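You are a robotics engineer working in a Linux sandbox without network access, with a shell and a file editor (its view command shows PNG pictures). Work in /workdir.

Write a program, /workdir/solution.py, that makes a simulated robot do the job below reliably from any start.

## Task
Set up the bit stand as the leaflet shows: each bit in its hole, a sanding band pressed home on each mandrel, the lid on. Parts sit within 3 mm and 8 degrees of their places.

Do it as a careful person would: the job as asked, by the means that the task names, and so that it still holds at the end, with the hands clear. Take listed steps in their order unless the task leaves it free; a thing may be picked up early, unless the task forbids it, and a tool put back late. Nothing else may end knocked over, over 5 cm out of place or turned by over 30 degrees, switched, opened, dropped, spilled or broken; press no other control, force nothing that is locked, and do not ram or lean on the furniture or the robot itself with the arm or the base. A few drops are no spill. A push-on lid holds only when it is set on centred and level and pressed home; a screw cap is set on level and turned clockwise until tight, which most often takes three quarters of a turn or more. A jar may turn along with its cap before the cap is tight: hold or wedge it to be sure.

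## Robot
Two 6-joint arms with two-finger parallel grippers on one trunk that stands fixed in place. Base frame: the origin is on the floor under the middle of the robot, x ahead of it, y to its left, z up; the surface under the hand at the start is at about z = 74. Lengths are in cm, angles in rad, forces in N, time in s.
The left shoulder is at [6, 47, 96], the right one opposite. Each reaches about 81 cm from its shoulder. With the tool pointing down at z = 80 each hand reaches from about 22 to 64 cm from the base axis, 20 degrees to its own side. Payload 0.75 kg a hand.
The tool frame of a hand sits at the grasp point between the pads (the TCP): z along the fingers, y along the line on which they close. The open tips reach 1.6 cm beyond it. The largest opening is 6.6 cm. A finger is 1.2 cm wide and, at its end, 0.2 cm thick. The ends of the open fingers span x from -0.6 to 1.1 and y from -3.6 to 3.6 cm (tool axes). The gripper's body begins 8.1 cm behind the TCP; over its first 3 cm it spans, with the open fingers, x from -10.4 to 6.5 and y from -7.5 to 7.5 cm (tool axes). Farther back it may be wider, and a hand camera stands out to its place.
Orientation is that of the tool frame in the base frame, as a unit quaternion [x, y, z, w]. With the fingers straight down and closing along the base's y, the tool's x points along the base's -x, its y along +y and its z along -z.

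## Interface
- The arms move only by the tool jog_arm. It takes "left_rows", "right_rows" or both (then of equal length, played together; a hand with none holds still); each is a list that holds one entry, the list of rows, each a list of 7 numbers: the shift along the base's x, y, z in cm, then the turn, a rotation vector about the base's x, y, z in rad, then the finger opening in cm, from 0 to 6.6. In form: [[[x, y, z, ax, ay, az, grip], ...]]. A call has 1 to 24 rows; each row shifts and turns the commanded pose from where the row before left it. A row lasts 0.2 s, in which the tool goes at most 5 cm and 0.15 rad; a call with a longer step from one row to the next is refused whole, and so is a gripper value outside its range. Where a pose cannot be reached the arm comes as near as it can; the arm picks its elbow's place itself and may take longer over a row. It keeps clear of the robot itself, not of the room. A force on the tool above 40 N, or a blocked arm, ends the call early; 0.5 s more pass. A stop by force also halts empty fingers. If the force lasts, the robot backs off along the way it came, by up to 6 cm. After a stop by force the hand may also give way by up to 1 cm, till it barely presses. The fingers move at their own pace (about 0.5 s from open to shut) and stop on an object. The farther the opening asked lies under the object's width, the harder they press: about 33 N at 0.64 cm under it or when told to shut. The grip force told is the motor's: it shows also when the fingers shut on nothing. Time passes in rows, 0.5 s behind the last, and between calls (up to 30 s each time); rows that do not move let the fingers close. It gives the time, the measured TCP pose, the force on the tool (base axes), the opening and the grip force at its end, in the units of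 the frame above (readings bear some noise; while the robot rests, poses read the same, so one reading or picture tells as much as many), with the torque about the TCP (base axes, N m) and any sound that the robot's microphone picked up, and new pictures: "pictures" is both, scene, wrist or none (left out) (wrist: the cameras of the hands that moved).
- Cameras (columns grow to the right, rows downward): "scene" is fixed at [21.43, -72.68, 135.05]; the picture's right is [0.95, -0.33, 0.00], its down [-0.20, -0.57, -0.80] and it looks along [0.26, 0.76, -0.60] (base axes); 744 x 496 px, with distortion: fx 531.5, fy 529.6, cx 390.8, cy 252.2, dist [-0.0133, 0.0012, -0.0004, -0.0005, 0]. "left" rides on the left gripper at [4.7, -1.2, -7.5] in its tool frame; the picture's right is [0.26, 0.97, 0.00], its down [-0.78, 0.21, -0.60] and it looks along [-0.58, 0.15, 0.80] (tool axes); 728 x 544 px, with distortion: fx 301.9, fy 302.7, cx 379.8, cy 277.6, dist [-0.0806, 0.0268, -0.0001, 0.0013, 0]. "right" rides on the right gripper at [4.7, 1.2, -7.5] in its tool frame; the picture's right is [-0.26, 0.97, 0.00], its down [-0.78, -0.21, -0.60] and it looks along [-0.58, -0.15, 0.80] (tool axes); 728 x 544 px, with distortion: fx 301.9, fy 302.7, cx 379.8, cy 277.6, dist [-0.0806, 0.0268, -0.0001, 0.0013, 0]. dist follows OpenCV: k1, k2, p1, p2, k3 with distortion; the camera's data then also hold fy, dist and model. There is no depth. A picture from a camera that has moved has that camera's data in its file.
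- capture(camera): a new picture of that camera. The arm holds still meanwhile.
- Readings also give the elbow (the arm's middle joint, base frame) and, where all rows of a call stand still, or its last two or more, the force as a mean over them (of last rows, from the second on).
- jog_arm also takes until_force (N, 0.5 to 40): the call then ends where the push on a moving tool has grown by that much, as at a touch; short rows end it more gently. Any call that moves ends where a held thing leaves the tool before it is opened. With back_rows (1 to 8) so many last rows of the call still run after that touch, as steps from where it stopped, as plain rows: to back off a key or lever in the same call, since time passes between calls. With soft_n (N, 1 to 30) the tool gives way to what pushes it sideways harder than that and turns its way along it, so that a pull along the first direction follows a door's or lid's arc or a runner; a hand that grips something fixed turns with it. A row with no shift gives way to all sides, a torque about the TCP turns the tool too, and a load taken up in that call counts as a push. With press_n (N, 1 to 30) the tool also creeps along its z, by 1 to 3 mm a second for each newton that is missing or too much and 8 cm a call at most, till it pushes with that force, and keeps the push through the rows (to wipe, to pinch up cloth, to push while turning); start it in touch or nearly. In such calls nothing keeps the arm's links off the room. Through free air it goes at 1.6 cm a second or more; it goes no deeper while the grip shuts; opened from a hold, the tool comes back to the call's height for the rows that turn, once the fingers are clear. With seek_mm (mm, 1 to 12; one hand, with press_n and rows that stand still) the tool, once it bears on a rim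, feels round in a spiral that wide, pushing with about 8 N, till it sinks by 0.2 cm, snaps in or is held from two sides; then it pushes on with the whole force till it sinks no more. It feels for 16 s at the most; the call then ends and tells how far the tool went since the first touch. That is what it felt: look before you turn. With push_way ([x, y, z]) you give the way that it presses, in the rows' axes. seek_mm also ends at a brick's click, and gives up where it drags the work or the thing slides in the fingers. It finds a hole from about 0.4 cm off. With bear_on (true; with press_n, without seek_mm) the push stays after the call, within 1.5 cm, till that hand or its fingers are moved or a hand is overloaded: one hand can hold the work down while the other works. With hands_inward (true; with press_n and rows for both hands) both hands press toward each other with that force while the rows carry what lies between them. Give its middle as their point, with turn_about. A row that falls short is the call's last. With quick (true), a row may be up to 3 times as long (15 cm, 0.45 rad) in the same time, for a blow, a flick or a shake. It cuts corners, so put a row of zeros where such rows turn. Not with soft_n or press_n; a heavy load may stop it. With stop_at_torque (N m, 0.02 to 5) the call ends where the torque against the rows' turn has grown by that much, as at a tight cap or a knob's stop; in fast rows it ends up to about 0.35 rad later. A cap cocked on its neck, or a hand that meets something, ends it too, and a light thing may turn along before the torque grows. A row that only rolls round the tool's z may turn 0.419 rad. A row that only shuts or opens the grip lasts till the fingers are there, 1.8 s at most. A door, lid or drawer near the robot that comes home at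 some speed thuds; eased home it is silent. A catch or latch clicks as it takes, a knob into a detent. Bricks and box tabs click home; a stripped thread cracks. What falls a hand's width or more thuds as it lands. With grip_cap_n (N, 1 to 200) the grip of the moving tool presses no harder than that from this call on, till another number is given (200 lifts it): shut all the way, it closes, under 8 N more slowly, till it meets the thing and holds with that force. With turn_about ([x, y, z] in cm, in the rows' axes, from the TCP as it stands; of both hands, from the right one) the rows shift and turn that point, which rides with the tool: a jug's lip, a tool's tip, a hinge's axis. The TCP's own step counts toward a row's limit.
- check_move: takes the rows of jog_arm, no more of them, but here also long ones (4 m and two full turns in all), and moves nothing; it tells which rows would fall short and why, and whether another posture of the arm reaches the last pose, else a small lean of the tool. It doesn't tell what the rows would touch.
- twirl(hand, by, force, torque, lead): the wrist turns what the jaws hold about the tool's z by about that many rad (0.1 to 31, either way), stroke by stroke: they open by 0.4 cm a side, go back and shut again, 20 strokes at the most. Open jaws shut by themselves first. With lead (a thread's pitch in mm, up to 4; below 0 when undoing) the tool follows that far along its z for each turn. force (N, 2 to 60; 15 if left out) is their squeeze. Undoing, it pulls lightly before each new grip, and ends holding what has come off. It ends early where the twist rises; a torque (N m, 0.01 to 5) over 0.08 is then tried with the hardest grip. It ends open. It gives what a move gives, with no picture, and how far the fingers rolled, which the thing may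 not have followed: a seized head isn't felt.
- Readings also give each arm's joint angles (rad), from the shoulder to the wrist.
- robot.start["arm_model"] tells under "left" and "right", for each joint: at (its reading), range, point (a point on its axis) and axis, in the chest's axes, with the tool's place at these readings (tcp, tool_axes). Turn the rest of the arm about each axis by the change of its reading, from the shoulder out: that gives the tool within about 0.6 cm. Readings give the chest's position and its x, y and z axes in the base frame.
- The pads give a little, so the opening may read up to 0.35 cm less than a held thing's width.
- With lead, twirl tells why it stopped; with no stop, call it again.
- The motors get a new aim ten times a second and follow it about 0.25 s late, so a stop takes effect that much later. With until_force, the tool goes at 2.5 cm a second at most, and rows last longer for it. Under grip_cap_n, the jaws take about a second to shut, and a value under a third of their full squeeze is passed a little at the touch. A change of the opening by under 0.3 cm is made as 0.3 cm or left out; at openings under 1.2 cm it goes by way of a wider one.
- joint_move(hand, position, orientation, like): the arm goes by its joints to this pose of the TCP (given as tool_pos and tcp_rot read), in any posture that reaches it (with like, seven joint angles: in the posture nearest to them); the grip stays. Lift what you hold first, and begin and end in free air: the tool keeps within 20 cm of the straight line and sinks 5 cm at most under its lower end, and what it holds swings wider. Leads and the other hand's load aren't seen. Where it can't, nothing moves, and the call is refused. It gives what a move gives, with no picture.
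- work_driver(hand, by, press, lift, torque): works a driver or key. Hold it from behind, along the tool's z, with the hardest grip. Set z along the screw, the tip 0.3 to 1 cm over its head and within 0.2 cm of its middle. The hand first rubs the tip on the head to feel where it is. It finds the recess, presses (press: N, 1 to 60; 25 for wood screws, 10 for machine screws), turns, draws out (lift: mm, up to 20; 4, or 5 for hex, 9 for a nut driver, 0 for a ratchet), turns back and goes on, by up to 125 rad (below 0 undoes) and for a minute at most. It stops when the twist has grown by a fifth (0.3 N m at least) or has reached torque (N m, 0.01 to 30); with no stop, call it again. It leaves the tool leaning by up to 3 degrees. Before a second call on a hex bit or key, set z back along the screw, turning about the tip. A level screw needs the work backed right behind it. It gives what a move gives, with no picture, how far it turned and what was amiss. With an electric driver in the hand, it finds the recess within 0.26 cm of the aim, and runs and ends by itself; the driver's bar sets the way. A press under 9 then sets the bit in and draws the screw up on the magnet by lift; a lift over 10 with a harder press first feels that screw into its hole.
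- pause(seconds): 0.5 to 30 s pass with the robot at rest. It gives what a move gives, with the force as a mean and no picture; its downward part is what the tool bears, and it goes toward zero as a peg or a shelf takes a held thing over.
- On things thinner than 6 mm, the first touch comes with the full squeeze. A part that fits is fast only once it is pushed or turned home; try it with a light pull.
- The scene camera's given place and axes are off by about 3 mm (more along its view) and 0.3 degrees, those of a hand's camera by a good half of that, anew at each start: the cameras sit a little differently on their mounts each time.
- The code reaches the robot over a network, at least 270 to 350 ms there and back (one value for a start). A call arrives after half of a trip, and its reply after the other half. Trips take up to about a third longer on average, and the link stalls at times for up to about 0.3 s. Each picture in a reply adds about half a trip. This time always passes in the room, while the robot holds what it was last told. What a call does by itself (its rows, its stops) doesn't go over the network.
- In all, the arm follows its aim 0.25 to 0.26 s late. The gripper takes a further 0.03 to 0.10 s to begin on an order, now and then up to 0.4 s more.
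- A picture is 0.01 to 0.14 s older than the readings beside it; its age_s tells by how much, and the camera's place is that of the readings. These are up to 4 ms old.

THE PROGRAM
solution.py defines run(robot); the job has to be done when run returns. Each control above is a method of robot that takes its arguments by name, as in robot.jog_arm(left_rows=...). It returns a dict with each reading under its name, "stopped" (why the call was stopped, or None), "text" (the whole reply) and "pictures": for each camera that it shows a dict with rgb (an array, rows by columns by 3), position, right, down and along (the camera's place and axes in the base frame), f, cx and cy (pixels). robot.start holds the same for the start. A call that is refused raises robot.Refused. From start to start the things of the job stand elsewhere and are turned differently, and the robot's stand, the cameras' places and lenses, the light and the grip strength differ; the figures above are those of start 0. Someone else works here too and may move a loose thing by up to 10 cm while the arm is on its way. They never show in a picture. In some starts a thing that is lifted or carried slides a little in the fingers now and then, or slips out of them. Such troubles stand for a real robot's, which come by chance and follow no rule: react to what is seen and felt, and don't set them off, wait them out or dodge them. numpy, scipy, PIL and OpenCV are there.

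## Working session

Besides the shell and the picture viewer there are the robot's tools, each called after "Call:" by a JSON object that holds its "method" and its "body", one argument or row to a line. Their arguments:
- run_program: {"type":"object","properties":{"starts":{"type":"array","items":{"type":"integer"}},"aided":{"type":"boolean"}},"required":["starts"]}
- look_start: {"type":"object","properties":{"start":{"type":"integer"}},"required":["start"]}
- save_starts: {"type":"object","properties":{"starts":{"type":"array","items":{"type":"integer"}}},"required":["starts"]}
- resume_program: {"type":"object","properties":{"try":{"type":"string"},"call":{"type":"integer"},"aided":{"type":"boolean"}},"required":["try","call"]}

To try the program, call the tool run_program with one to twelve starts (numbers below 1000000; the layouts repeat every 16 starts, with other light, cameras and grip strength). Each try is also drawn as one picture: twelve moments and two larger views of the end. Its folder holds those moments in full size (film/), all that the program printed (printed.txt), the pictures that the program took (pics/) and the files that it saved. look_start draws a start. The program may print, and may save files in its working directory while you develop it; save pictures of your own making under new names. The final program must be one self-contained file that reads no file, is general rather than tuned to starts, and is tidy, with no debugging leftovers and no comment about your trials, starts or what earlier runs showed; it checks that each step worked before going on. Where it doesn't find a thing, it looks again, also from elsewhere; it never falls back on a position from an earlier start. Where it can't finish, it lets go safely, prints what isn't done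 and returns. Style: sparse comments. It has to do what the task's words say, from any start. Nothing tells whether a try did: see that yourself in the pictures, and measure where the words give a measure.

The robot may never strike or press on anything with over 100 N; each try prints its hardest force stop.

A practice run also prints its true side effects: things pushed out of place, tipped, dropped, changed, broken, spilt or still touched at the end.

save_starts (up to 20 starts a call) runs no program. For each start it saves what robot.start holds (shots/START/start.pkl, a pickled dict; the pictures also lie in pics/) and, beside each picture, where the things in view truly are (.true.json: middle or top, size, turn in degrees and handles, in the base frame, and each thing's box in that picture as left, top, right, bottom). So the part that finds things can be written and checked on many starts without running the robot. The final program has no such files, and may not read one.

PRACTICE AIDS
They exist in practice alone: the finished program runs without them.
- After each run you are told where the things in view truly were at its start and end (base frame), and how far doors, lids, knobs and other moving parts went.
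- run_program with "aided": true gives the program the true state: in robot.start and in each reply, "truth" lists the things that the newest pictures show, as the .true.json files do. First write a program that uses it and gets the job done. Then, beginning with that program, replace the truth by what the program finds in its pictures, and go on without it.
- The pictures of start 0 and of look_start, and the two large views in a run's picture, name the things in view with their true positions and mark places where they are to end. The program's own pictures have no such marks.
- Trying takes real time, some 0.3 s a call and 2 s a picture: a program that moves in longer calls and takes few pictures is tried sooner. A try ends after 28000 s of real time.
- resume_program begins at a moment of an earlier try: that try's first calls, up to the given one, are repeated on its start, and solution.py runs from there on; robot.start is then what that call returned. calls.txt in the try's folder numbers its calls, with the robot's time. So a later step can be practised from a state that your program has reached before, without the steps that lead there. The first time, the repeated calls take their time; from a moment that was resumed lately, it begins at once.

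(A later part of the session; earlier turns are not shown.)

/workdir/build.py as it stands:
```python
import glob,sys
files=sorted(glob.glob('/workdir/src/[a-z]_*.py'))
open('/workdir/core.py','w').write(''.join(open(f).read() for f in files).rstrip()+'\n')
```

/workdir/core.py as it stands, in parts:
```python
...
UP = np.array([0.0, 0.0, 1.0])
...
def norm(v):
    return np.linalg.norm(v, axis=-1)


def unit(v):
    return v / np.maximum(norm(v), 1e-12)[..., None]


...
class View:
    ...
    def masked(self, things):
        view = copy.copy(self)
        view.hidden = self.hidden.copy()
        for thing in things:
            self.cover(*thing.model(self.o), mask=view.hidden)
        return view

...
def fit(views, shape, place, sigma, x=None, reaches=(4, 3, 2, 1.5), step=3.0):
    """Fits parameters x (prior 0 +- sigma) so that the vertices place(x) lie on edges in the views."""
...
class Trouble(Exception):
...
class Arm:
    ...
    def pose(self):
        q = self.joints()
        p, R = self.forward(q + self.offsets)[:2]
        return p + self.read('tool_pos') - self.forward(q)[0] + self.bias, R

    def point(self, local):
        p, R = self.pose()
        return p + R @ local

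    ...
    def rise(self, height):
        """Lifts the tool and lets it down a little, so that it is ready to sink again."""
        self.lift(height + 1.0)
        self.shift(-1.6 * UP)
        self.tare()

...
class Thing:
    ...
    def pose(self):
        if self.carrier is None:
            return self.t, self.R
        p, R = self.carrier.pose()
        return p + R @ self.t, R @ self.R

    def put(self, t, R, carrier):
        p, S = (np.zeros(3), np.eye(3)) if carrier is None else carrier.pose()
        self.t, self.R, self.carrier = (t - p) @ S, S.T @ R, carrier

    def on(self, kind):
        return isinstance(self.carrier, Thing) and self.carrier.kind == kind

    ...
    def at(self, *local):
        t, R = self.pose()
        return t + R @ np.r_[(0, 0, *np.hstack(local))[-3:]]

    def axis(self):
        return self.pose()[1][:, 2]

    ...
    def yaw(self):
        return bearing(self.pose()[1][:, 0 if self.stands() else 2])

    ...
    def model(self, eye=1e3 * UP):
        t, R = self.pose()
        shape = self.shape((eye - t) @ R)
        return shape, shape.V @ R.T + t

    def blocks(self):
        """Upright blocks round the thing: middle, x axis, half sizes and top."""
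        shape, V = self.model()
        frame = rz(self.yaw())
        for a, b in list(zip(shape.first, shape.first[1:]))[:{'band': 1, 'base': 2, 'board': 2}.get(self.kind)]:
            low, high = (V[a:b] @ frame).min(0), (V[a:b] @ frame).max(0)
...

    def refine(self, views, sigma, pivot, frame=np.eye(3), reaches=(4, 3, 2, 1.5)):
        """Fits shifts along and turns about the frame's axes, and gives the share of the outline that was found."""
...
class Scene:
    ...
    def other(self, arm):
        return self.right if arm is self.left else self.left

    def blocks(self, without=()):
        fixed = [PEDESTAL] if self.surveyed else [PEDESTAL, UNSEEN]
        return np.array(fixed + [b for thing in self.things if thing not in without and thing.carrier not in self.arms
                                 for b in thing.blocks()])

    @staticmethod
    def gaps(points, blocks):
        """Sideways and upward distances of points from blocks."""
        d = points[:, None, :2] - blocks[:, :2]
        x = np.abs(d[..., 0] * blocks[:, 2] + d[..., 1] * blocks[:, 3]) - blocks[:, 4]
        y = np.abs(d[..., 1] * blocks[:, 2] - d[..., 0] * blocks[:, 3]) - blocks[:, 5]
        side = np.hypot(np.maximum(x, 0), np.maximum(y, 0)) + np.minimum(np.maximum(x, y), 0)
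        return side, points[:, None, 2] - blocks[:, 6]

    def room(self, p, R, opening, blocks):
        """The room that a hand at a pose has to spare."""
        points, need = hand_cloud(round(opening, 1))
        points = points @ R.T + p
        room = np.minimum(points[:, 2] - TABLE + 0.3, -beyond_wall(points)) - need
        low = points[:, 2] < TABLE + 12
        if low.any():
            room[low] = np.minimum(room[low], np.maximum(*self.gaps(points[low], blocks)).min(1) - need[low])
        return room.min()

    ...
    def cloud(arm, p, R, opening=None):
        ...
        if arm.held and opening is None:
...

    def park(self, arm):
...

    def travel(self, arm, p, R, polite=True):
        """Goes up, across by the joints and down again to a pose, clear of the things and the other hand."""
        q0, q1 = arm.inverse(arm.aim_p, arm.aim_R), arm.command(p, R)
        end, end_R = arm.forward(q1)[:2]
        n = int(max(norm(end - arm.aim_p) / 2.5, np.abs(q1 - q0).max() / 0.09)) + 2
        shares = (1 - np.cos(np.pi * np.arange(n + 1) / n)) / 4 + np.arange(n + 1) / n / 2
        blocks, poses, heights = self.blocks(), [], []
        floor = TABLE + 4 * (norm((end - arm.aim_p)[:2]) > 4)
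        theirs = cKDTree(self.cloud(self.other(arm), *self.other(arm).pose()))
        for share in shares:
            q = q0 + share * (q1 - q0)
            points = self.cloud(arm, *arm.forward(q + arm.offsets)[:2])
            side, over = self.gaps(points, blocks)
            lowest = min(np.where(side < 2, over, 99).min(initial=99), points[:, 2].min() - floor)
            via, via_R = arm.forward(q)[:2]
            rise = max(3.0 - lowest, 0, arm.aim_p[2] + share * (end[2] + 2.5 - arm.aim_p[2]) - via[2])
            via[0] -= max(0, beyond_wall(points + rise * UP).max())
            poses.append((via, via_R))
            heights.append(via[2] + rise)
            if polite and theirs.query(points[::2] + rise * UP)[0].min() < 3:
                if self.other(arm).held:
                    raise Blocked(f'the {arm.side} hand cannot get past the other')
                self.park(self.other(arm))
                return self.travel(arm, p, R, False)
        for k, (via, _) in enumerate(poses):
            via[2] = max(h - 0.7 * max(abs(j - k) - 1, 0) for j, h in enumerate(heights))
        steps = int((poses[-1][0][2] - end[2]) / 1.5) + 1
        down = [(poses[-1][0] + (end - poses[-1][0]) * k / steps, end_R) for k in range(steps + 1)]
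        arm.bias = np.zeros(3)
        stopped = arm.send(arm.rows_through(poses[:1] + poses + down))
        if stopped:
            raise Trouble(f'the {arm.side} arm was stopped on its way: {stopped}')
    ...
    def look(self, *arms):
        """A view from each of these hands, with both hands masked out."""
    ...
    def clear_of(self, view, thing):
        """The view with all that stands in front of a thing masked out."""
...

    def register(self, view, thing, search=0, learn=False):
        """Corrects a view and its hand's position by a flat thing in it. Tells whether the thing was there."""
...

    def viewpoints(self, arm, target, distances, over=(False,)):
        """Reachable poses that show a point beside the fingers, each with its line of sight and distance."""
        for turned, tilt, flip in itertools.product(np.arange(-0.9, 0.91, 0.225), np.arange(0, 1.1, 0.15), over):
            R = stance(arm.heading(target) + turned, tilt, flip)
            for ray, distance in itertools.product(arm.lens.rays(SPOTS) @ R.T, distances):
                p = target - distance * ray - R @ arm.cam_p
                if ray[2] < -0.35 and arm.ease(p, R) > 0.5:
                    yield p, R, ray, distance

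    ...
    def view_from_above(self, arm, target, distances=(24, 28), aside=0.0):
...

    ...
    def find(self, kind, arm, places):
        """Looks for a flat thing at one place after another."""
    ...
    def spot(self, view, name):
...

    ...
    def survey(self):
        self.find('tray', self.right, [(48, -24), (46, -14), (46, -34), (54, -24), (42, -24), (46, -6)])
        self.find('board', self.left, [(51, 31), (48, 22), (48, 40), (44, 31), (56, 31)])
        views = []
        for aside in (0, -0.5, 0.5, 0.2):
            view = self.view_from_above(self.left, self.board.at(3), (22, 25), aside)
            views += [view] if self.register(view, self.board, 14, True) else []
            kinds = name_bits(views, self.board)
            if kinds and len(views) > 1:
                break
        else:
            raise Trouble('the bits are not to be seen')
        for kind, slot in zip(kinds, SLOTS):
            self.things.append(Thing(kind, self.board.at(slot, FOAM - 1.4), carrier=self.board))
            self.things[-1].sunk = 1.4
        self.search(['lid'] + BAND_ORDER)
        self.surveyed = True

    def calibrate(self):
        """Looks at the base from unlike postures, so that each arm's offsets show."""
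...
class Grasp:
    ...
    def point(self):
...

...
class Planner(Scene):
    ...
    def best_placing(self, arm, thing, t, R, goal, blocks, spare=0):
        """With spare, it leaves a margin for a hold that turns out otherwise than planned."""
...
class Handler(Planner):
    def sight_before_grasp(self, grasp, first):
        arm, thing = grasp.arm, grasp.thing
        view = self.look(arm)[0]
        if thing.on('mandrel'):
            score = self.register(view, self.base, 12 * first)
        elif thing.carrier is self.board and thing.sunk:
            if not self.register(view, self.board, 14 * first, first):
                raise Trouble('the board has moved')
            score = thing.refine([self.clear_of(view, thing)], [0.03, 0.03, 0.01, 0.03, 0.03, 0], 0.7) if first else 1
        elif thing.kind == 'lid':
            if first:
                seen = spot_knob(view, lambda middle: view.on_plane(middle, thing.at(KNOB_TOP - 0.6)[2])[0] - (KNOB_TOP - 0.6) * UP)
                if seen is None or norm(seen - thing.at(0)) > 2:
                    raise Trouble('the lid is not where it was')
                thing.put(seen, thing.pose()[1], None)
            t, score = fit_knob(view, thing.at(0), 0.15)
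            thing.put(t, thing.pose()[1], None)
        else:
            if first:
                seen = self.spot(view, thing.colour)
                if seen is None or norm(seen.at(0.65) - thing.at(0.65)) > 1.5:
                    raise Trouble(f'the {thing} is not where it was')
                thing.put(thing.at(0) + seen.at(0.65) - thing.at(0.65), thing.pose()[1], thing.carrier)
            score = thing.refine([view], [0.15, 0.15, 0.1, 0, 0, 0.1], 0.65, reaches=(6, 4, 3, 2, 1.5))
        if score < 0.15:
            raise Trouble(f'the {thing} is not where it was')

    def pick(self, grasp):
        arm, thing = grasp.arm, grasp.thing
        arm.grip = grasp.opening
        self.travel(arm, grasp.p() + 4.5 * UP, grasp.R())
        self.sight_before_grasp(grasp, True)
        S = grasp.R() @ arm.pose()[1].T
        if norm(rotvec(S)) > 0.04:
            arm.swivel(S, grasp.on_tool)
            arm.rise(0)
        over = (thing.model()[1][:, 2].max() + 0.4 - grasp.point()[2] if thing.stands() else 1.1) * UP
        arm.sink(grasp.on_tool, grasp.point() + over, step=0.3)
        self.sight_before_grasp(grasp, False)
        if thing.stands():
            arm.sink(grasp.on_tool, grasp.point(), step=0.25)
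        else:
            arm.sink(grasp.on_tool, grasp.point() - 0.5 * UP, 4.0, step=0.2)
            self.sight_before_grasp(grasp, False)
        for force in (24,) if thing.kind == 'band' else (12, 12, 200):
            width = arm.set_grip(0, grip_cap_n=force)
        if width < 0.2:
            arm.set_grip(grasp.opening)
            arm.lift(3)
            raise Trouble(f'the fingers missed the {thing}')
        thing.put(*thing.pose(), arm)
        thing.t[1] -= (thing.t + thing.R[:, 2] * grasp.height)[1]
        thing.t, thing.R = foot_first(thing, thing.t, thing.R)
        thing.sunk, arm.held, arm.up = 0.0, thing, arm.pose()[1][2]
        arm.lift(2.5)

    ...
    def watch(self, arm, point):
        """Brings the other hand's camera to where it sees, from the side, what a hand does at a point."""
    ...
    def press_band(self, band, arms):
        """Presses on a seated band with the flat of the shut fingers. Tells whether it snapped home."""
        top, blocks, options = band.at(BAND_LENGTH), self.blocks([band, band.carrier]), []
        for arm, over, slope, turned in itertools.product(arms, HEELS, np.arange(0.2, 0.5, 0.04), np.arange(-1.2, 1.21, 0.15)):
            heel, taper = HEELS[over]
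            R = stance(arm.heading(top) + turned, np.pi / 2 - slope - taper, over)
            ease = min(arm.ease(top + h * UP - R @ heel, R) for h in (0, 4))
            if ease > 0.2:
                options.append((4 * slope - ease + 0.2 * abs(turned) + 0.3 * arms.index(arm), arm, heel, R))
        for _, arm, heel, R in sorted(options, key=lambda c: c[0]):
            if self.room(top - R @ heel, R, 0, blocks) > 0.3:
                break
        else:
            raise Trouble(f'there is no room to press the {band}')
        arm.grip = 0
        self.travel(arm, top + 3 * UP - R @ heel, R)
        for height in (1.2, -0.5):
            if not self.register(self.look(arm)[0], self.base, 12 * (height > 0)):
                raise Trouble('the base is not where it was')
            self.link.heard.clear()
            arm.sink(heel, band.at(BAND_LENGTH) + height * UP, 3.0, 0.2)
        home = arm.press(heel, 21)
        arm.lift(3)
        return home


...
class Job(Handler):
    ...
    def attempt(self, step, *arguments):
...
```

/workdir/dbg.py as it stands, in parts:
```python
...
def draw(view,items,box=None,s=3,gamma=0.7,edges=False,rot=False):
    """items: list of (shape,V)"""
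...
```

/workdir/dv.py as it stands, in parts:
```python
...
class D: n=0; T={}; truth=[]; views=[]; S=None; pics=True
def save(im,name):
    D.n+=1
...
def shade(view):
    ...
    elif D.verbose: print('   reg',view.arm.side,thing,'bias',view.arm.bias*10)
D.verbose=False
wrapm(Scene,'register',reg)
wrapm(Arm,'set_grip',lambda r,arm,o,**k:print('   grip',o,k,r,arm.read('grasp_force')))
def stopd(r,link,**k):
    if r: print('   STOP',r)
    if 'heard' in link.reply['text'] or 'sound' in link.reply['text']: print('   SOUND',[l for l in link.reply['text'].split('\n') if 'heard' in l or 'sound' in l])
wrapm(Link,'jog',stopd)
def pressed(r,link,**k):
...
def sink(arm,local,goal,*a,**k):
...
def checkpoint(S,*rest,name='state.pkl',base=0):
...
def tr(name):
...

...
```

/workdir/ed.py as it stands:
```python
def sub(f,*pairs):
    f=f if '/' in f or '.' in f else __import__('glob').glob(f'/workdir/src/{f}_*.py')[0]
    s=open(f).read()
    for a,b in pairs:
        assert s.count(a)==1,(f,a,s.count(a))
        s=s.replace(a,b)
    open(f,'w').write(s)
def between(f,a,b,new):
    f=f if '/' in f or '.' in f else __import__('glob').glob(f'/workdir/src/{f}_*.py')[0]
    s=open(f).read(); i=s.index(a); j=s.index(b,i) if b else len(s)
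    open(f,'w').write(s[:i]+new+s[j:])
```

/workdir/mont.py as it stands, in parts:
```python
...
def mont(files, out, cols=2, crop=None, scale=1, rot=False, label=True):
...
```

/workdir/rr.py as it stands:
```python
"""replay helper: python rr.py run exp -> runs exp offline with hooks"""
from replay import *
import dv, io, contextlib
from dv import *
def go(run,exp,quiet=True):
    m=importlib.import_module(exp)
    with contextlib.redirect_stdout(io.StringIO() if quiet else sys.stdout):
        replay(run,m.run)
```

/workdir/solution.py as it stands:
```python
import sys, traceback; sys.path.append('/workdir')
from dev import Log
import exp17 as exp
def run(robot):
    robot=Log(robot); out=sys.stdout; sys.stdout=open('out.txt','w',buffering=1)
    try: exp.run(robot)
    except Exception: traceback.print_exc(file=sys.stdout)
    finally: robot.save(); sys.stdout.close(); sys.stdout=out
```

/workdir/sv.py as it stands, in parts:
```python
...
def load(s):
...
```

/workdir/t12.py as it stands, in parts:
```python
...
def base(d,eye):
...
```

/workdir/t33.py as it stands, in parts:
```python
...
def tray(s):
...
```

```bash
cd /workdir && sed -n '/===== brown/,$p' runs/042_start2/out.txt | sed 's/array//g' | cut -c1-170 | grep -v lift | head -75
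```

```text
===== brown call 402 t 757 real 305 cpu 21
   refine brown band 0.75 axis [ 0.78  0.63 -0.  ] t [ 38.88 -13.75  74.39]  #27
   refine brown band 0.45 axis [ 0. -0.  1.] t [ 39.45 -13.35  74.  ]  #28
   chose brown band right staged tilt 0.24 open 1.9 at [ 38.88 -13.75  74.39] call 405
   refine brown band 0.80 axis [ 0.78  0.63 -0.  ] t [ 38.92 -13.81  74.38]  #29
   refine brown band 0.40 axis [-0.  0.  1.] t [ 39.36 -13.4   74.  ]  #30
   refine brown band 0.81 axis [ 0.78  0.63 -0.  ] t [ 38.95 -13.8   74.33]  #31
   sink True [ 0.55 -0.1  -1.34] push 0.1 calls 12
   refine brown band 0.68 axis [ 0.79  0.62 -0.  ] t [ 39.01 -13.73  74.31]  #32
   sink False [0.72 0.92 6.02] push 8.7 calls 7
   refine brown band 0.64 axis [ 0.78  0.62 -0.  ] t [ 39.06 -13.71  74.29]  #33
   grip 0 {'grip_cap_n': 24} 0.73 26.2
   sink False [0.47 0.14 8.79] push 6.6 calls 8
   grip 1.83 {} 1.78 0.1
   refine brown band 0.75 axis [ 0.06  1.   -0.  ] t [ 32.81 -13.23  74.39]  #34
   refine brown band 0.29 axis [-0.  0.  1.] t [ 32.75 -12.53  74.  ]  #35
   chose brown band left direct tilt 0.72 open 1.9 at [ 32.81 -13.23  74.39] call 444
   refine brown band 0.41 axis [0.07 1.   0.  ] t [ 32.9  -12.69  74.4 ]  #36
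   refine brown band 0.25 axis [-0.  0.  1.] t [ 32.95 -11.7   73.98]  #37
   refine brown band 0.41 axis [0.07 1.   0.  ] t [ 32.9  -12.69  74.4 ]  #38
   sink True [ 0.54 -0.59  0.15] push 0.3 calls 11
   refine brown band 0.29 axis [0.08 1.   0.  ] t [ 32.89 -12.48  74.29]  #39
   sink False [0.13 1.85 0.89] push 6.4 calls 10
   refine brown band 0.33 axis [0.01 1.   0.  ] t [ 33.01 -12.32  74.26]  #40
   grip 0 {'grip_cap_n': 24} 0.0 24.1
   grip 1.9 {} 1.88 0.0
the fingers missed the brown band; looking again
   refine brown band 0.75 axis [0.1  0.99 0.  ] t [ 32.97 -13.75  74.39]  #41
   refine brown band 0.21 axis [-0.  0.  1.] t [ 32.96 -13.08  74.  ]  #42
   chose brown band left direct tilt 0.72 open 1.9 at [ 32.97 -13.75  74.39] call 480
   refine brown band 0.36 axis [0.09 1.   0.  ] t [ 33.08 -13.16  74.39]  #43
   refine brown band 0.20 axis [-0. -0.  1.] t [ 33.14 -12.12  73.99]  #44
   refine brown band 0.39 axis [0.11 0.99 0.  ] t [ 33.06 -13.17  74.38]  #45
   sink True [ 0.11 -0.23 -1.33] push -0.1 calls 13
   refine brown band 0.30 axis [0.05 1.   0.  ] t [ 33.15 -13.06  74.33]  #46
   sink True [-0.56  0.71  0.33] push 0.3 calls 6
   refine brown band 0.25 axis [0.04 1.   0.  ] t [ 33.16 -13.04  74.25]  #47
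   grip 0 {'grip_cap_n': 24} 0.0 11.4
   grip 1.9 {} 1.88 0.1
the fingers missed the brown band; looking again
   refine brown band 0.77 axis [0.01 1.   0.  ] t [ 32.54 -14.43  74.4 ]  #48
   refine brown band 0.18 axis [-0.  0.  1.] t [ 32.48 -13.84  74.  ]  #49
   chose brown band left direct tilt 0.72 open 1.9 at [ 32.54 -14.43  74.4 ] call 515
   refine brown band 0.41 axis [0.08 1.   0.  ] t [ 32.55 -13.83  74.39]  #50
   refine brown band 0.26 axis [-0. -0.  1.] t [ 32.54 -12.83  73.99]  #51
   refine brown band 0.42 axis [0.07 1.   0.  ] t [ 32.56 -13.86  74.35]  #52
   sink True [-0.19 -0.5   0.15] push -0.3 calls 14
   refine brown band 0.26 axis [0.02 1.   0.  ] t [ 32.54 -13.76  74.32]  #53
   sink False [-1.14  1.79  0.51] push 6.2 calls 9
   refine brown band 0.21 axis [0.06 1.   0.  ] t [ 32.45 -13.8   74.31]  #54
   grip 0 {'grip_cap_n': 24} 0.73 22.4
   refine brown band 0.65 axis [-0.12  0.02  0.99] t [-0.34  0.01  2.05] ('R', ([ 0.63, -0.03, -0.78]), 'w', 0.73, 'true', [([57.5, 11.9, 81.8], 176)]) #55
   refine mandrel 0.67 axis [-0.04  0.02  1.  ] t [-5.1   1.73  1.  ]  #56
   sink True [-1.5   0.34 -0.66] push 0.1 calls 11
   refine brown band 0.62 axis [0.02 0.01 1.  ] t [-0.39  0.02  2.09] ('R', ([ 0.64, -0.04, -0.77]), 'w', 0.73, 'true', [([57.4, 12.1, 80.7], 177)]) #57
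   refine mandrel 0.80 axis [-0.05  0.02  1.  ] t [-5.1   1.74  1.  ]  #58
   sink True [ 0.24 -0.42  0.34] push 0.1 calls 15
   sink True [ 0.61  0.12 -0.42] push 1.7 calls 6
   grip 1.83 {} 1.82 0.1
   sink True [-0.44  0.37  0.34] push 0.3 calls 6
 NOT registered left base #59
 NOT registered left base #60
the base is not where it was; looking again
   chose brown band left direct tilt 0.52 open 2.0 at [57.6  12.53 77.74] call 609
   sink True [ 0.41 -0.03  0.23] push -1.1 calls 14
   sink True [-0.3   0.33  0.03] push -0.2 calls 4
   grip 0 {'grip_cap_n': 24} 0.73 25.2
   refine brown band 0.63 axis [-0.12  0.04  0.99] t [0.49 0.02 2.31] ('R', ([-0.35, -0.04, -0.94]), 'w', 0.73, 'true', [([57.6, 12.0, 82.5], 178)]) #61
   refine mandrel 0.37 axis [-0.05  0.02  1.  ] t [-5.11  1.74  1.  ]  #62
   sink True [ 0.1   0.05 -0.51] push 0.6 calls 18
   refine brown band 0.58 axis [-0.1   0.05  0.99] t [0.46 0.02 2.27] ('R', ([-0.27, -0.05, -0.96]), 'w', 0.73, 'true', [([57.4, 12.1, 80.8], 176)]) #63
   refine mandrel 0.38 axis [-0.06  0.02  1.  ] t [-5.11  1.74  1.  ]  #64
   sink True [-0.17 -0.06 -0.4 ] push -1.3 calls 10
   refine brown band 0.47 axis [ 0.08 -0.04  1.  ] t [0.51 0.05 2.32] ('R', ([-0.36, -0.05, -0.93]), 'w', 0.73, 'true', [([57.4, 12.0, 80.8], 170)]) #65
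   refine mandrel 0.32 axis [-0.04  0.01  1.  ] t [-5.1   1.73  1.  ]  #66
```

```bash
cd /workdir && python - <<'E'
from mont import *; import glob
f=[glob.glob(f'runs/042_start2/d{n:03d}*.jpg')[0] for n in (34,36,38,39,40,47,54)]
mont(f,'v/a.png',4,scale=1)
f=[glob.glob(f'runs/042_start2/d{n:03d}*.jpg')[0] for n in (59,55,61,65)]
mont(f,'v/b.png',2,scale=1)
import pickle
L=pickle.load(open('runs/042_start2/log.pkl','rb'))
last=None
for i,(n,kw,r,_) in enumerate(L[:560]):
    for t in r.get('truth') or []:
        if kw.get('pictures') and 'brown' in t['name'] and (t['tilt'],t['centre'])!=last: last=(t['tilt'],t['centre']); print(i,last,t['yaw'])
E
```

```text
3 (90, [39.1, -13.8, 74.4]) -52.0
443 (90, [32.6, -13.0, 74.4]) -3.0
475 (90, [32.8, -13.5, 74.4]) -6.0
510 (90, [32.3, -14.1, 74.4]) 0.0
553 (176, [57.5, 11.9, 81.8]) -109.0
```

View /workdir/v/a.png

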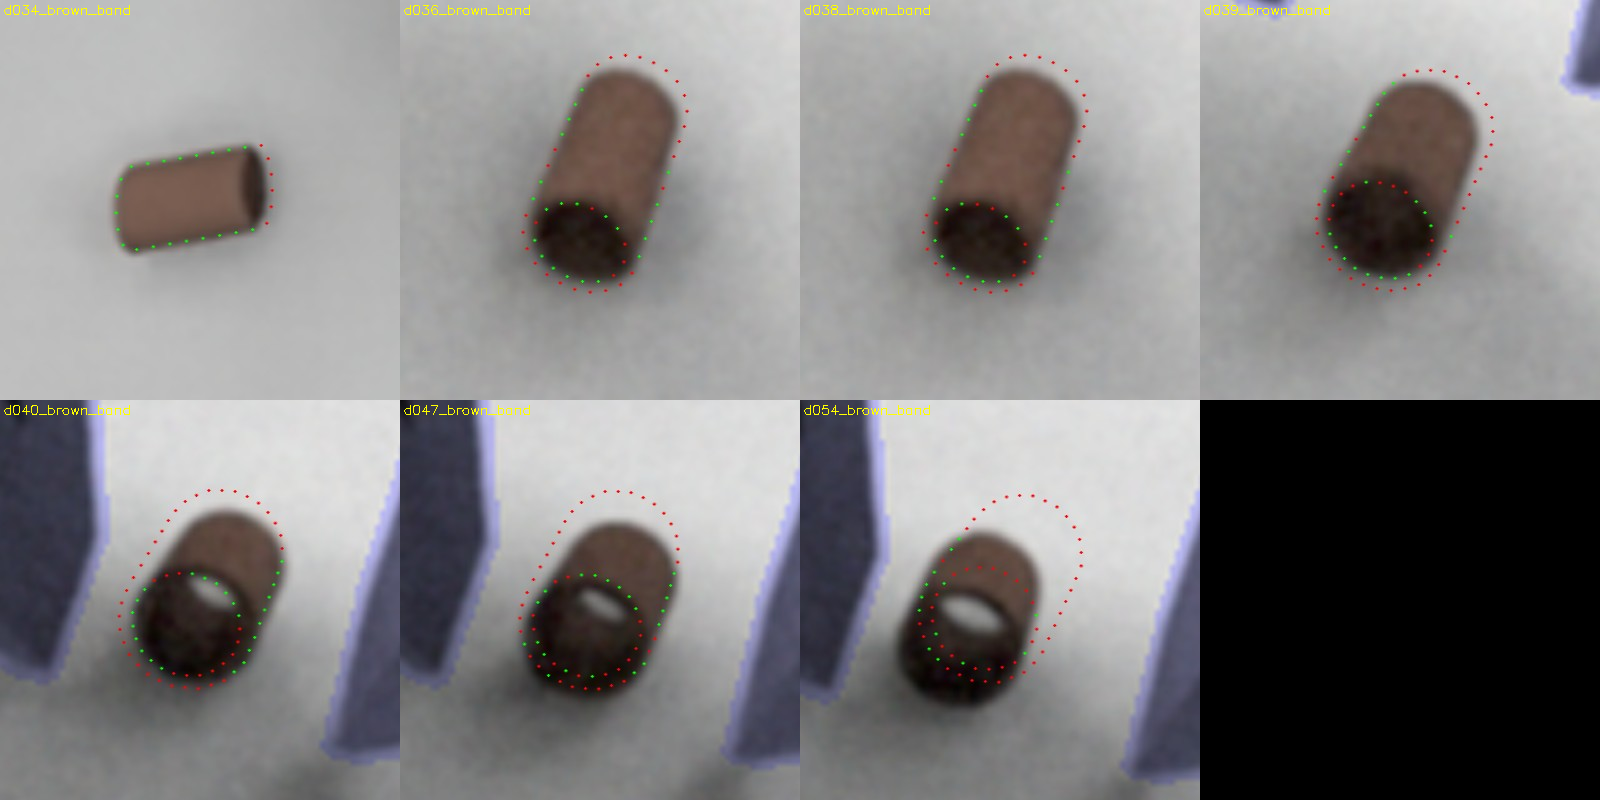

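View /workdir/v/b.png

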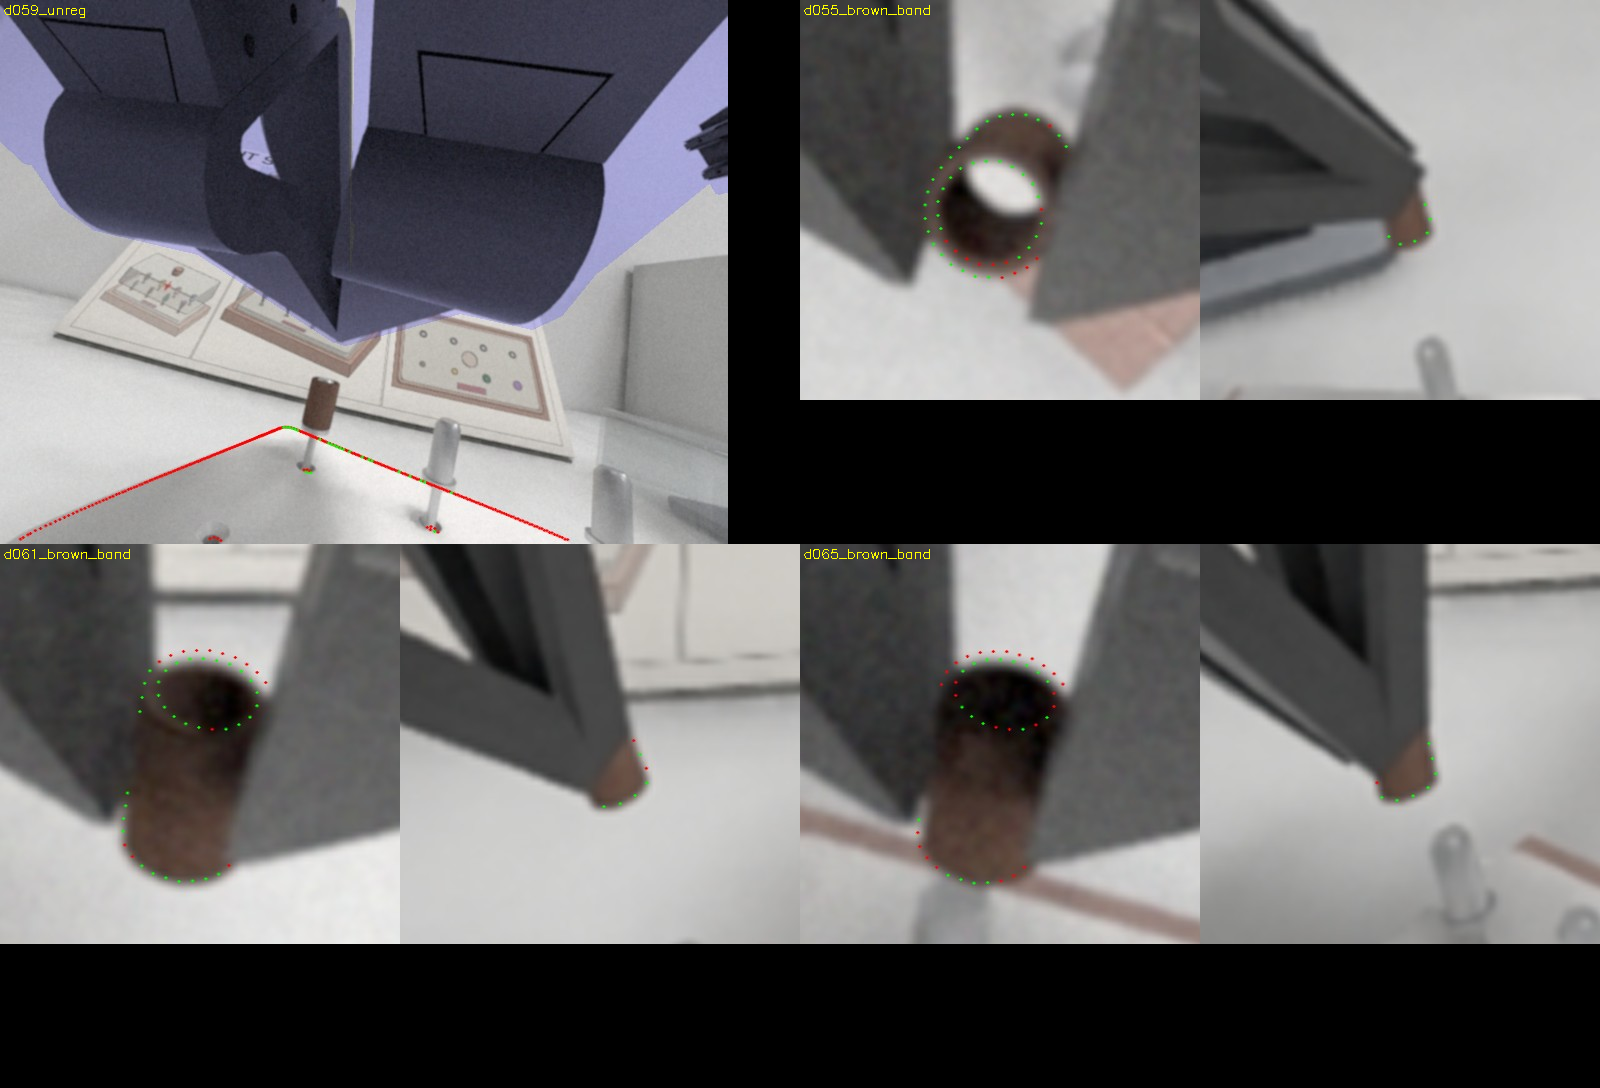

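```bash
cd /workdir && cat replay.py; cat > t45.py <<'E'
from rr import *
D.pics=False
_v=Scene.vantage
def van(S,arm,target,merit,distances=(22,26),over=(False,),avoid=None):
    try: return _v(S,arm,target,merit,distances,over,avoid)
    except Trouble:
        c=list(S.viewpoints(arm,target,distances,over)); blocks=S.blocks(); T=cKDTree(avoid)
        a=[x for x in c if S.room(x[0],x[1],arm.grip,blocks)>=2]; b=[x for x in a if T.query(S.cloud(arm,x[0],x[1]))[0].min()>3.5]
        d=[x for x in b if T.query(target-np.arange(3,x[3])[:,None]*x[2])[0].min()>1.2]
        o=S.other(arm)
        print(arm.side,target,len(c),len(a),len(b),len(d),'at',arm.pose()[0],'other',o.pose()[0],o.pose()[1][:,2],'gap now',cKDTree(S.cloud(o,*o.pose())).query(S.cloud(arm,*arm.pose()))[0].min(),file=sys.stderr)
        if len(S.link.robot.log)>380: sys.exit()
        raise
Scene.vantage=van
go(sys.argv[1],'exp17')
E
timeout 300 python t45.py 042_start2 2>&1 | tail -5; timeout 300 python t45.py 042_start3 2>&1 | tail
```

```text
import sys,os,pickle,importlib,traceback,glob
sys.path.append('/workdir')
from dev import Log
class End(Exception): pass
class Replay:
    Refused=type('Refused',(Exception,),{})
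    def __init__(s,run):
        s.L=pickle.load(open(sorted(glob.glob(f'/workdir/runs/*{run}*'))[-1]+'/log.pkl','rb')); s.start=s.L[0][2]; s.k=0
    def __getattr__(s,n):
        def f(**kw):
            s.k+=1
            if s.k>=len(s.L): raise End('log ends')
            if set(kw)!=set(s.L[s.k][1]): raise End(f'diverged at {s.k}: {set(kw)} vs {set(s.L[s.k][1])}')
            return s.L[s.k][2]
        return f
def replay(run,fn):
    r=Log(Replay(run)); os.makedirs('/workdir/runs/zz_replay',exist_ok=True); os.chdir('/workdir/runs/zz_replay')
    for f in glob.glob('*'): os.remove(f)
    try: fn(r)
    except End as e: print(e)
    finally: os.chdir('/workdir')
if __name__=='__main__': replay(sys.argv[1],importlib.import_module(sys.argv[2]).run)
    for c,hole in zip(BAND_ORDER,BACK_ROW): note(c); S.attempt(S.put_band,c,hole)
                                                     ~~~~~~~~~^^^^^^^^^^^^^^^^^^^
  File "/workdir/core.py", line 1642, in attempt
    raise Trouble('gave up')
core.Trouble: gave up
right [52.7   6.97 77.6 ] 348 348 116 114 at [45.74 -3.32 88.21] other [52.55  7.03 83.72] [ 0.27 -0.24 -0.93] gap now 3.143657723769877
```

```bash
cd /workdir && python - <<'E'
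from ed import *
sub('g',("""        theirs = cKDTree(self.cloud(self.other(arm), *self.other(arm).pose()))
        for share""","""        other = self.other(arm)
        theirs = cKDTree(self.cloud(other, *other.pose()))
        berth = min(3.0, theirs.query(self.cloud(arm, *arm.pose()))[0].min() - 1.0) if other.held else 4.5
        for share"""),
("""            if polite and theirs.query(points[::2] + rise * UP)[0].min() < 3:
                if self.other(arm).held:""","""            if polite and share > 0 and theirs.query(points[::2] + rise * UP)[0].min() < berth:
                if other.held:"""),
("                self.park(self.other(arm))\n                return self.travel","                self.park(other)\n                return self.travel"),
("    def viewpoints(","""    @staticmethod
    def align(view, thing, sigma):
        \"\"\"Corrects a view and its hand's position by a small thing in it. Gives the share of the outline that was found.\"\"\"
        shape, V = thing.model(view.o)
        fits = [fit([view], shape, lambda x: V + x, [sigma] * 3, start * unit(V.mean(0) - view.o), (8, 6, 4, 3, 2, 1.5), 1.5)
                for start in (0, sigma, -sigma, 2 * sigma)]
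        x, score, _, _ = max(fits, key=lambda f: f[1])
        view.o, view.arm.bias = view.o - x, view.arm.bias - x
        return score

    def viewpoints("""),
("""        self.find('board', self.left,""","""        for arm, aside in ((self.right, -0.6), (self.left, 0), (self.left, -0.6)):
            with contextlib.suppress(Trouble):
                self.register(self.view_from_above(arm, self.tray.at(0), (22, 26, 30, 34), aside), self.tray, 24, True)
        self.find('board', self.left,"""))
between('h',"        if thing.on('mandrel'):\n            score","        elif thing.carrier is self.board","""        if thing.on('mandrel'):
            score = self.align(self.clear_of(view, thing), thing, 0.15)
""")
between('h',"""        else:
            if first:
                seen = self.spot(view, thing.colour)""","    def pick(","""        else:
            if first:
                seen = self.spot(view, thing.colour)
                if seen is None or norm(seen.at(0.65) - thing.at(0.65)) > 1.8:
                    raise Trouble(f'the {thing} is not where it was')
                thing.put(thing.at(0) + seen.at(0.65) - thing.at(0.65), thing.pose()[1], thing.carrier)
                self.align(view, thing, 0.4)
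            score = thing.refine([view], [0.15, 0.15, 0.01, 0, 0, 0.1], 0.65, reaches=(8, 6, 4, 3, 2, 1.5))
        if score < 0.15:
            raise Trouble(f'the {thing} is not where it was')

    def settle(self, grasp):
        \"\"\"Sets the open fingers down round a lying thing. The touch tells how high the hand truly is.\"\"\"
        arm = grasp.arm
        for _ in range(4):
            if not arm.sink(grasp.on_tool, grasp.point() - 1.0 * UP, 4.0, step=0.2):
                arm.bias[2] += np.clip(grasp.point()[2] - arm.point(grasp.on_tool)[2], -0.25, 1)
            self.sight_before_grasp(grasp, False)
            miss = grasp.point() - arm.point(grasp.on_tool)
            if norm(miss) < 0.22:
                return
            arm.rise(1.2)
        raise Trouble(f'the fingers do not get round the {grasp.thing}')

""")
sub('h',("""            arm.sink(grasp.on_tool, grasp.point() - 0.5 * UP, 4.0, step=0.2)
            self.sight_before_grasp(grasp, False)
""","""            self.settle(grasp)
"""),
("""            if not self.register(self.look(arm)[0], self.base, 12 * (height > 0)):
                raise Trouble('the base is not where it was')
""","""            if self.align(self.clear_of(self.look(arm)[0], band), band, 0.15) < 0.25:
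                raise Trouble(f'the {band} is not on its mandrel')
"""))
sub('dv.py',("D.verbose=False\n","""D.verbose=False
_al=Scene.align
def al(view,thing,sigma):
    b=view.arm.bias; r=_al(view,thing,sigma); print('   align',thing,'%.2f'%r,(view.arm.bias-b)*10,'#%d'%(D.n+1))
    save(dbg.draw(shade(view),[thing.model(view.o)],50,4,rot=True),'align'); return r
Scene.align=staticmethod(al)
"""))
E
python build.py
cat > exp18.py <<'E'
from dv import *
def run(robot):
    S=D.S=Job(robot); S.calibrate(); S.survey()
    goal=lambda:S.base.at(1.81)
    arm=S.attempt(S.fetch,'lid',goal()); lid=arm.held
    print('picked',tr('lid'),lid.t,lid.R,len(robot.log))
    _,p,R=S.best_placing(arm,lid,lid.t,lid.R,goal(),S.blocks())
    S.travel(arm,p+4.5*UP,R); S.watch(arm,goal()+4*UP); checkpoint(S)
    for h in (4.5,2.5,1.3):
        arm.sink(lid.t,goal()+h*UP)
        views=S.look(arm,S.other(arm)); print([S.register(v.masked([]),S.base,12) for v in views])
        print(h,'true',tr('lid'),tr('base'),'model',lid.at(2.9),lid.axis(),np.degrees(lid.yaw()),np.degrees(S.base.yaw()))
        for v in views: save(dbg.draw(v,[lid.model(v.o)],None,1,gamma=1,rot=True),'lid')
E
sed -i 's/import exp17 as exp/import exp18 as exp/' solution.py
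```

```text
(no output)
```

Call:
{"method": "run_program", "body": {
  "starts": [0,2,10],
  "aided": true
}}

```text
start 0: the program ran to its end; ended at 447 s after 134 calls; force stops 0; side effects: none; picture: runs/043_start0/film.png
truly, at the start (base frame, cm): bit stand base middle [51.6, 4.8, 75.3], turned 120.0 degrees; ceramic flame bit middle [51.1, 24.9, 77.1], turned -92.0 degrees; carbide barrel bit middle [47.3, 32.2, 77.0], turned -92.0 degrees; silicone polisher bit middle [46.9, 21.5, 77.2], turned -92.0 degrees; nylon brush bit middle [51.1, 28.5, 77.1], turned -92.0 degrees; band mandrel middle [47.2, 28.6, 77.0], turned -92.0 degrees; band mandrel middle [47.1, 25.0, 77.0], turned -92.0 degrees; band mandrel middle [51.3, 32.1, 77.0], turned -92.0 degrees; band mandrel middle [50.9, 21.3, 77.0], turned -92.0 degrees; bit stand lid middle [49.9, -31.1, 77.7], turned -84.0 degrees; brown sanding band middle [47.4, -9.2, 74.4], turned -19.0 degrees; yellow sanding band middle [56.0, -18.5, 74.4], turned 22.0 degrees; pink sanding band middle [39.5, -38.1, 75.2], turned 148.0 degrees; blue sanding band middle [63.1, -10.9, 74.4], turned -5.0 degrees; bit board middle [49.1, 26.8, 75.2], turned -92.0 degrees; band board middle [46.9, -31.4, 74.6], turned -84.0 degrees
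truly, at the end (base frame, cm): bit stand base middle [51.6, 4.8, 75.3], turned 120.0 degrees; ceramic flame bit middle [51.1, 24.9, 77.1], turned -92.0 degrees; carbide barrel bit middle [47.3, 32.2, 77.0], turned -92.0 degrees; silicone polisher bit middle [46.9, 21.5, 77.2], turned -92.0 degrees; nylon brush bit middle [51.1, 28.5, 77.1], turned -92.0 degrees; band mandrel middle [47.2, 28.6, 77.0], turned -92.0 degrees; band mandrel middle [47.1, 25.0, 77.0], turned -92.0 degrees; band mandrel middle [51.3, 32.1, 77.0], turned -92.0 degrees; band mandrel middle [50.9, 21.3, 77.0], turned -92.0 degrees; bit stand lid middle [49.9, -31.1, 77.7], turned -84.0 degrees; brown sanding band middle [47.4, -9.2, 74.4], turned -19.0 degrees; yellow sanding band middle [56.0, -18.5, 74.4], turned 22.0 degrees; pink sanding band middle [39.5, -38.1, 75.2], turned 148.0 degrees; blue sanding band middle [63.1, -10.9, 74.4], turned -5.0 degrees; band board middle [46.9, -31.4, 74.6], turned -84.0 degrees; bit board middle [49.1, 26.8, 75.2], turned -92.0 degrees

start 2: the program ran to its end; ended at 411 s after 121 calls; force stops 0; side effects: none; picture: runs/043_start2/film.png
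truly, at the start (base frame, cm): bit stand base middle [53.4, 8.6, 75.3], turned -123.0 degrees; ceramic flame bit middle [56.7, 31.0, 77.1], turned -91.0 degrees; carbide barrel bit middle [52.8, 38.3, 77.0], turned -91.0 degrees; silicone polisher bit middle [52.6, 27.5, 77.2], turned -91.0 degrees; nylon brush bit middle [56.7, 34.6, 77.1], turned -91.0 degrees; band mandrel middle [52.8, 34.7, 77.0], turned -91.0 degrees; band mandrel middle [52.7, 31.1, 77.0], turned -91.0 degrees; band mandrel middle [56.8, 38.2, 77.0], turned -91.0 degrees; band mandrel middle [56.6, 27.4, 77.0], turned -91.0 degrees; bit stand lid middle [60.1, -15.4, 77.7], turned 64.0 degrees; brown sanding band middle [39.1, -13.8, 74.4], turned -52.0 degrees; yellow sanding band middle [48.4, -38.5, 74.4], turned -68.0 degrees; pink sanding band middle [48.7, -18.6, 75.2], turned 170.0 degrees; blue sanding band middle [36.2, -7.1, 74.4], turned 115.0 degrees; band board middle [56.0, -21.8, 74.6], turned -90.0 degrees; bit board middle [54.7, 32.8, 75.2], turned -91.0 degrees
truly, at the end (base frame, cm): bit stand base middle [53.4, 8.6, 75.3], turned -123.0 degrees; ceramic flame bit middle [56.7, 31.0, 77.1], turned -91.0 degrees; carbide barrel bit middle [52.8, 38.3, 77.0], turned -91.0 degrees; silicone polisher bit middle [52.6, 27.5, 77.2], turned -91.0 degrees; nylon brush bit middle [56.7, 34.6, 77.1], turned -91.0 degrees; band mandrel middle [52.8, 34.7, 77.0], turned -91.0 degrees; band mandrel middle [52.7, 31.1, 77.0], turned -91.0 degrees; band mandrel middle [56.8, 38.2, 77.0], turned -91.0 degrees; band mandrel middle [56.6, 27.4, 77.0], turned -91.0 degrees; bit stand lid middle [60.1, -15.4, 77.7], turned 64.0 degrees; brown sanding band middle [39.1, -13.8, 74.4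], turned -52.0 degrees; yellow sanding band middle [48.4, -38.5, 74.4], turned -68.0 degrees; pink sanding band middle [48.7, -18.6, 75.2], turned 170.0 degrees; blue sanding band middle [36.2, -7.1, 74.4], turned 115.0 degrees; band board middle [56.0, -21.8, 74.6], turned -90.0 degrees; bit board middle [54.7, 32.8, 75.2], turned -91.0 degrees

start 10: the program ran to its end; ended at 370 s after 117 calls; force stops 0; side effects: none; picture: runs/043_start10/film.png
truly, at the start (base frame, cm): bit stand base middle [51.6, 4.3, 75.3], turned 58.0 degrees; ceramic flame bit middle [52.3, 25.6, 77.1], turned -89.0 degrees; silicone polisher bit middle [48.3, 22.0, 77.2], turned -89.0 degrees; nylon brush bit middle [52.2, 29.3, 77.1], turned -89.0 degrees; band mandrel middle [48.2, 29.1, 77.0], turned -89.0 degrees; band mandrel middle [48.3, 25.5, 77.0], turned -89.0 degrees; band mandrel middle [52.1, 32.8, 77.0], turned -89.0 degrees; band mandrel middle [52.4, 22.0, 77.0], turned -89.0 degrees; bit stand lid middle [47.1, -33.0, 77.6], turned 179.0 degrees; brown sanding band middle [42.1, -11.3, 74.4], turned 123.0 degrees; yellow sanding band middle [37.8, -18.7, 74.4], turned -124.0 degrees; pink sanding band middle [57.2, -7.3, 74.4], turned -80.0 degrees; blue sanding band middle [41.0, -2.6, 74.4], turned -77.0 degrees; bit board middle [50.3, 27.4, 75.2], turned -89.0 degrees; band board middle [52.2, -26.8, 74.6], turned -94.0 degrees; bit stand leaflet middle [74.2, 4.6, 87.3], turned -93.0 degrees
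truly, at the end (base frame, cm): bit stand base middle [51.6, 4.3, 75.3], turned 58.0 degrees; ceramic flame bit middle [52.3, 25.6, 77.1], turned -89.0 degrees; carbide barrel bit middle [48.1, 32.7, 77.0], turned -89.0 degrees; silicone polisher bit middle [48.3, 22.0, 77.2], turned -89.0 degrees; nylon brush bit middle [52.2, 29.3, 77.1], turned -89.0 degrees; band mandrel middle [48.2, 29.1, 77.0], turned -89.0 degrees; band mandrel middle [48.3, 25.5, 77.0], turned -89.0 degrees; band mandrel middle [52.1, 32.8, 77.0], turned -89.0 degrees; band mandrel middle [52.4, 22.0, 77.0], turned -89.0 degrees; bit stand lid middle [47.1, -33.0, 77.6], turned 179.0 degrees; band board middle [52.2, -26.8, 74.6], turned -94.0 degrees; bit board middle [50.3, 27.4, 75.2], turned -89.0 degrees; bit stand leaflet middle [74.2, 4.6, 87.3], turned -93.0 degrees; press-on nail case middle [37.3, -27.0, 49.5], turned 0.0 degrees; order board middle [44.5, -27.0, 48.3], turned -90.0 degrees
```

```bash
cd /workdir; for r in runs/043*; do echo $r; sed 's/array//g' $r/out.txt | cut -c1-220 | tail -22; done
```

```text
runs/043_start0
   refine blue band 0.22 axis [ 0. -0.  1.] t [ 62.75 -10.38  74.01]  #5
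   refine pink band 1.00 axis [0.5  0.87 0.  ] t [ 6.61 -8.46  1.2 ]  #6
   refine pink band 0.24 axis [0. 0. 1.] t [ 5.74 -8.2   0.8 ]  #7
   chose lid right direct tilt 0.76 open 3.2 at [ 50.03 -30.86  74.98] call 92
the lid is not where it was; looking again
   chose lid right direct tilt 0.76 open 3.2 at [ 50.05 -30.89  74.96] call 102
the lid is not where it was; looking again
   chose lid right direct tilt 0.76 open 3.2 at [ 50.05 -30.85  74.97] call 112
the lid is not where it was; looking again
   chose lid right direct tilt 0.76 open 3.2 at [ 50.01 -30.89  74.96] call 122
the lid is not where it was; looking again
   chose lid right direct tilt 0.84 open 3.2 at [ 50.03 -30.87  74.93] call 132
the lid is not where it was; looking again
Traceback (most recent call last):
  File "solution.py", line 6, in run
    try: exp.run(robot)
         ~~~~~~~^^^^^^^
  File "/workdir/exp18.py", line 5, in run
    arm=S.attempt(S.fetch,'lid',goal()); lid=arm.held
  File "/workdir/core.py", line 1670, in attempt
    raise Trouble('gave up')
core.Trouble: gave up
runs/043_start10
   refine brown band 0.50 axis [-0.  0.  1.] t [ 42.22 -11.09  74.  ]  #5
   refine yellow band 0.82 axis [-0.84  0.54 -0.  ] t [ 38.59 -18.74  74.4 ]  #6
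   refine yellow band 0.22 axis [0. 0. 1.] t [ 38.09 -18.35  74.  ]  #7
   chose lid right direct tilt 0.68 open 3.2 at [ 47.51 -32.85  74.7 ] call 84
the lid is not where it was; looking again
   chose lid right direct tilt 0.68 open 3.2 at [ 47.5  -32.85  74.73] call 92
the lid is not where it was; looking again
   chose lid right direct tilt 0.68 open 3.2 at [ 47.52 -32.86  74.71] call 100
the lid is not where it was; looking again
   chose lid right direct tilt 0.68 open 3.2 at [ 47.5  -32.86  74.7 ] call 108
the lid is not where it was; looking again
   chose lid right direct tilt 0.68 open 3.2 at [ 47.5  -32.88  74.73] call 116
the lid is not where it was; looking again
Traceback (most recent call last):
  File "solution.py", line 6, in run
    try: exp.run(robot)
         ~~~~~~~^^^^^^^
  File "/workdir/exp18.py", line 5, in run
    arm=S.attempt(S.fetch,'lid',goal()); lid=arm.held
  File "/workdir/core.py", line 1670, in attempt
    raise Trouble('gave up')
core.Trouble: gave up
runs/043_start2
   refine brown band 0.33 axis [0. 0. 1.] t [ 39.36 -13.31  74.  ]  #6
   refine yellow band 0.81 axis [0.88 0.47 0.  ] t [ 48.25 -38.42  74.4 ]  #7
   refine yellow band 0.24 axis [-0.  0.  1.] t [ 48.51 -38.06  73.99]  #8
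   chose lid right direct tilt 0.84 open 3.2 at [ 60.34 -14.83  74.99] call 88
the lid is not where it was; looking again
   chose lid right direct tilt 0.84 open 3.2 at [ 60.32 -14.8   74.97] call 96
the lid is not where it was; looking again
   chose lid right direct tilt 0.84 open 3.2 at [ 60.32 -14.81  74.97] call 104
the lid is not where it was; looking again
   chose lid right direct tilt 0.84 open 3.2 at [ 60.34 -14.77  74.96] call 112
the lid is not where it was; looking again
   chose lid right direct tilt 0.84 open 3.2 at [ 60.32 -14.81  74.99] call 120
the lid is not where it was; looking again
Traceback (most recent call last):
  File "solution.py", line 6, in run
    try: exp.run(robot)
         ~~~~~~~^^^^^^^
  File "/workdir/exp18.py", line 5, in run
    arm=S.attempt(S.fetch,'lid',goal()); lid=arm.held
  File "/workdir/core.py", line 1670, in attempt
    raise Trouble('gave up')
core.Trouble: gave up
```

```bash
cd /workdir && python - <<'E'
from mont import *; import pickle
ims=[]
for run,c in (('043_start0',92),('043_start2',88),('043_start10',84)):
    L=pickle.load(open(f'runs/{run}/log.pkl','rb'))
    P=[(i,l[2]['pictures']['right']['rgb'][...,::-1]) for i,l in enumerate(L) if i>=c-1 and 'right' in (l[2].get('pictures') or {})][:2]
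    print([p[0] for p in P]); ims+=[p[1] for p in P]
mont([ims[i] for i in (0,2,4,1,3,5)],'v/a.png',3,scale=.85,rot=True)
E
```

```text
[91, 94]
[87, 89]
[83, 85]
```

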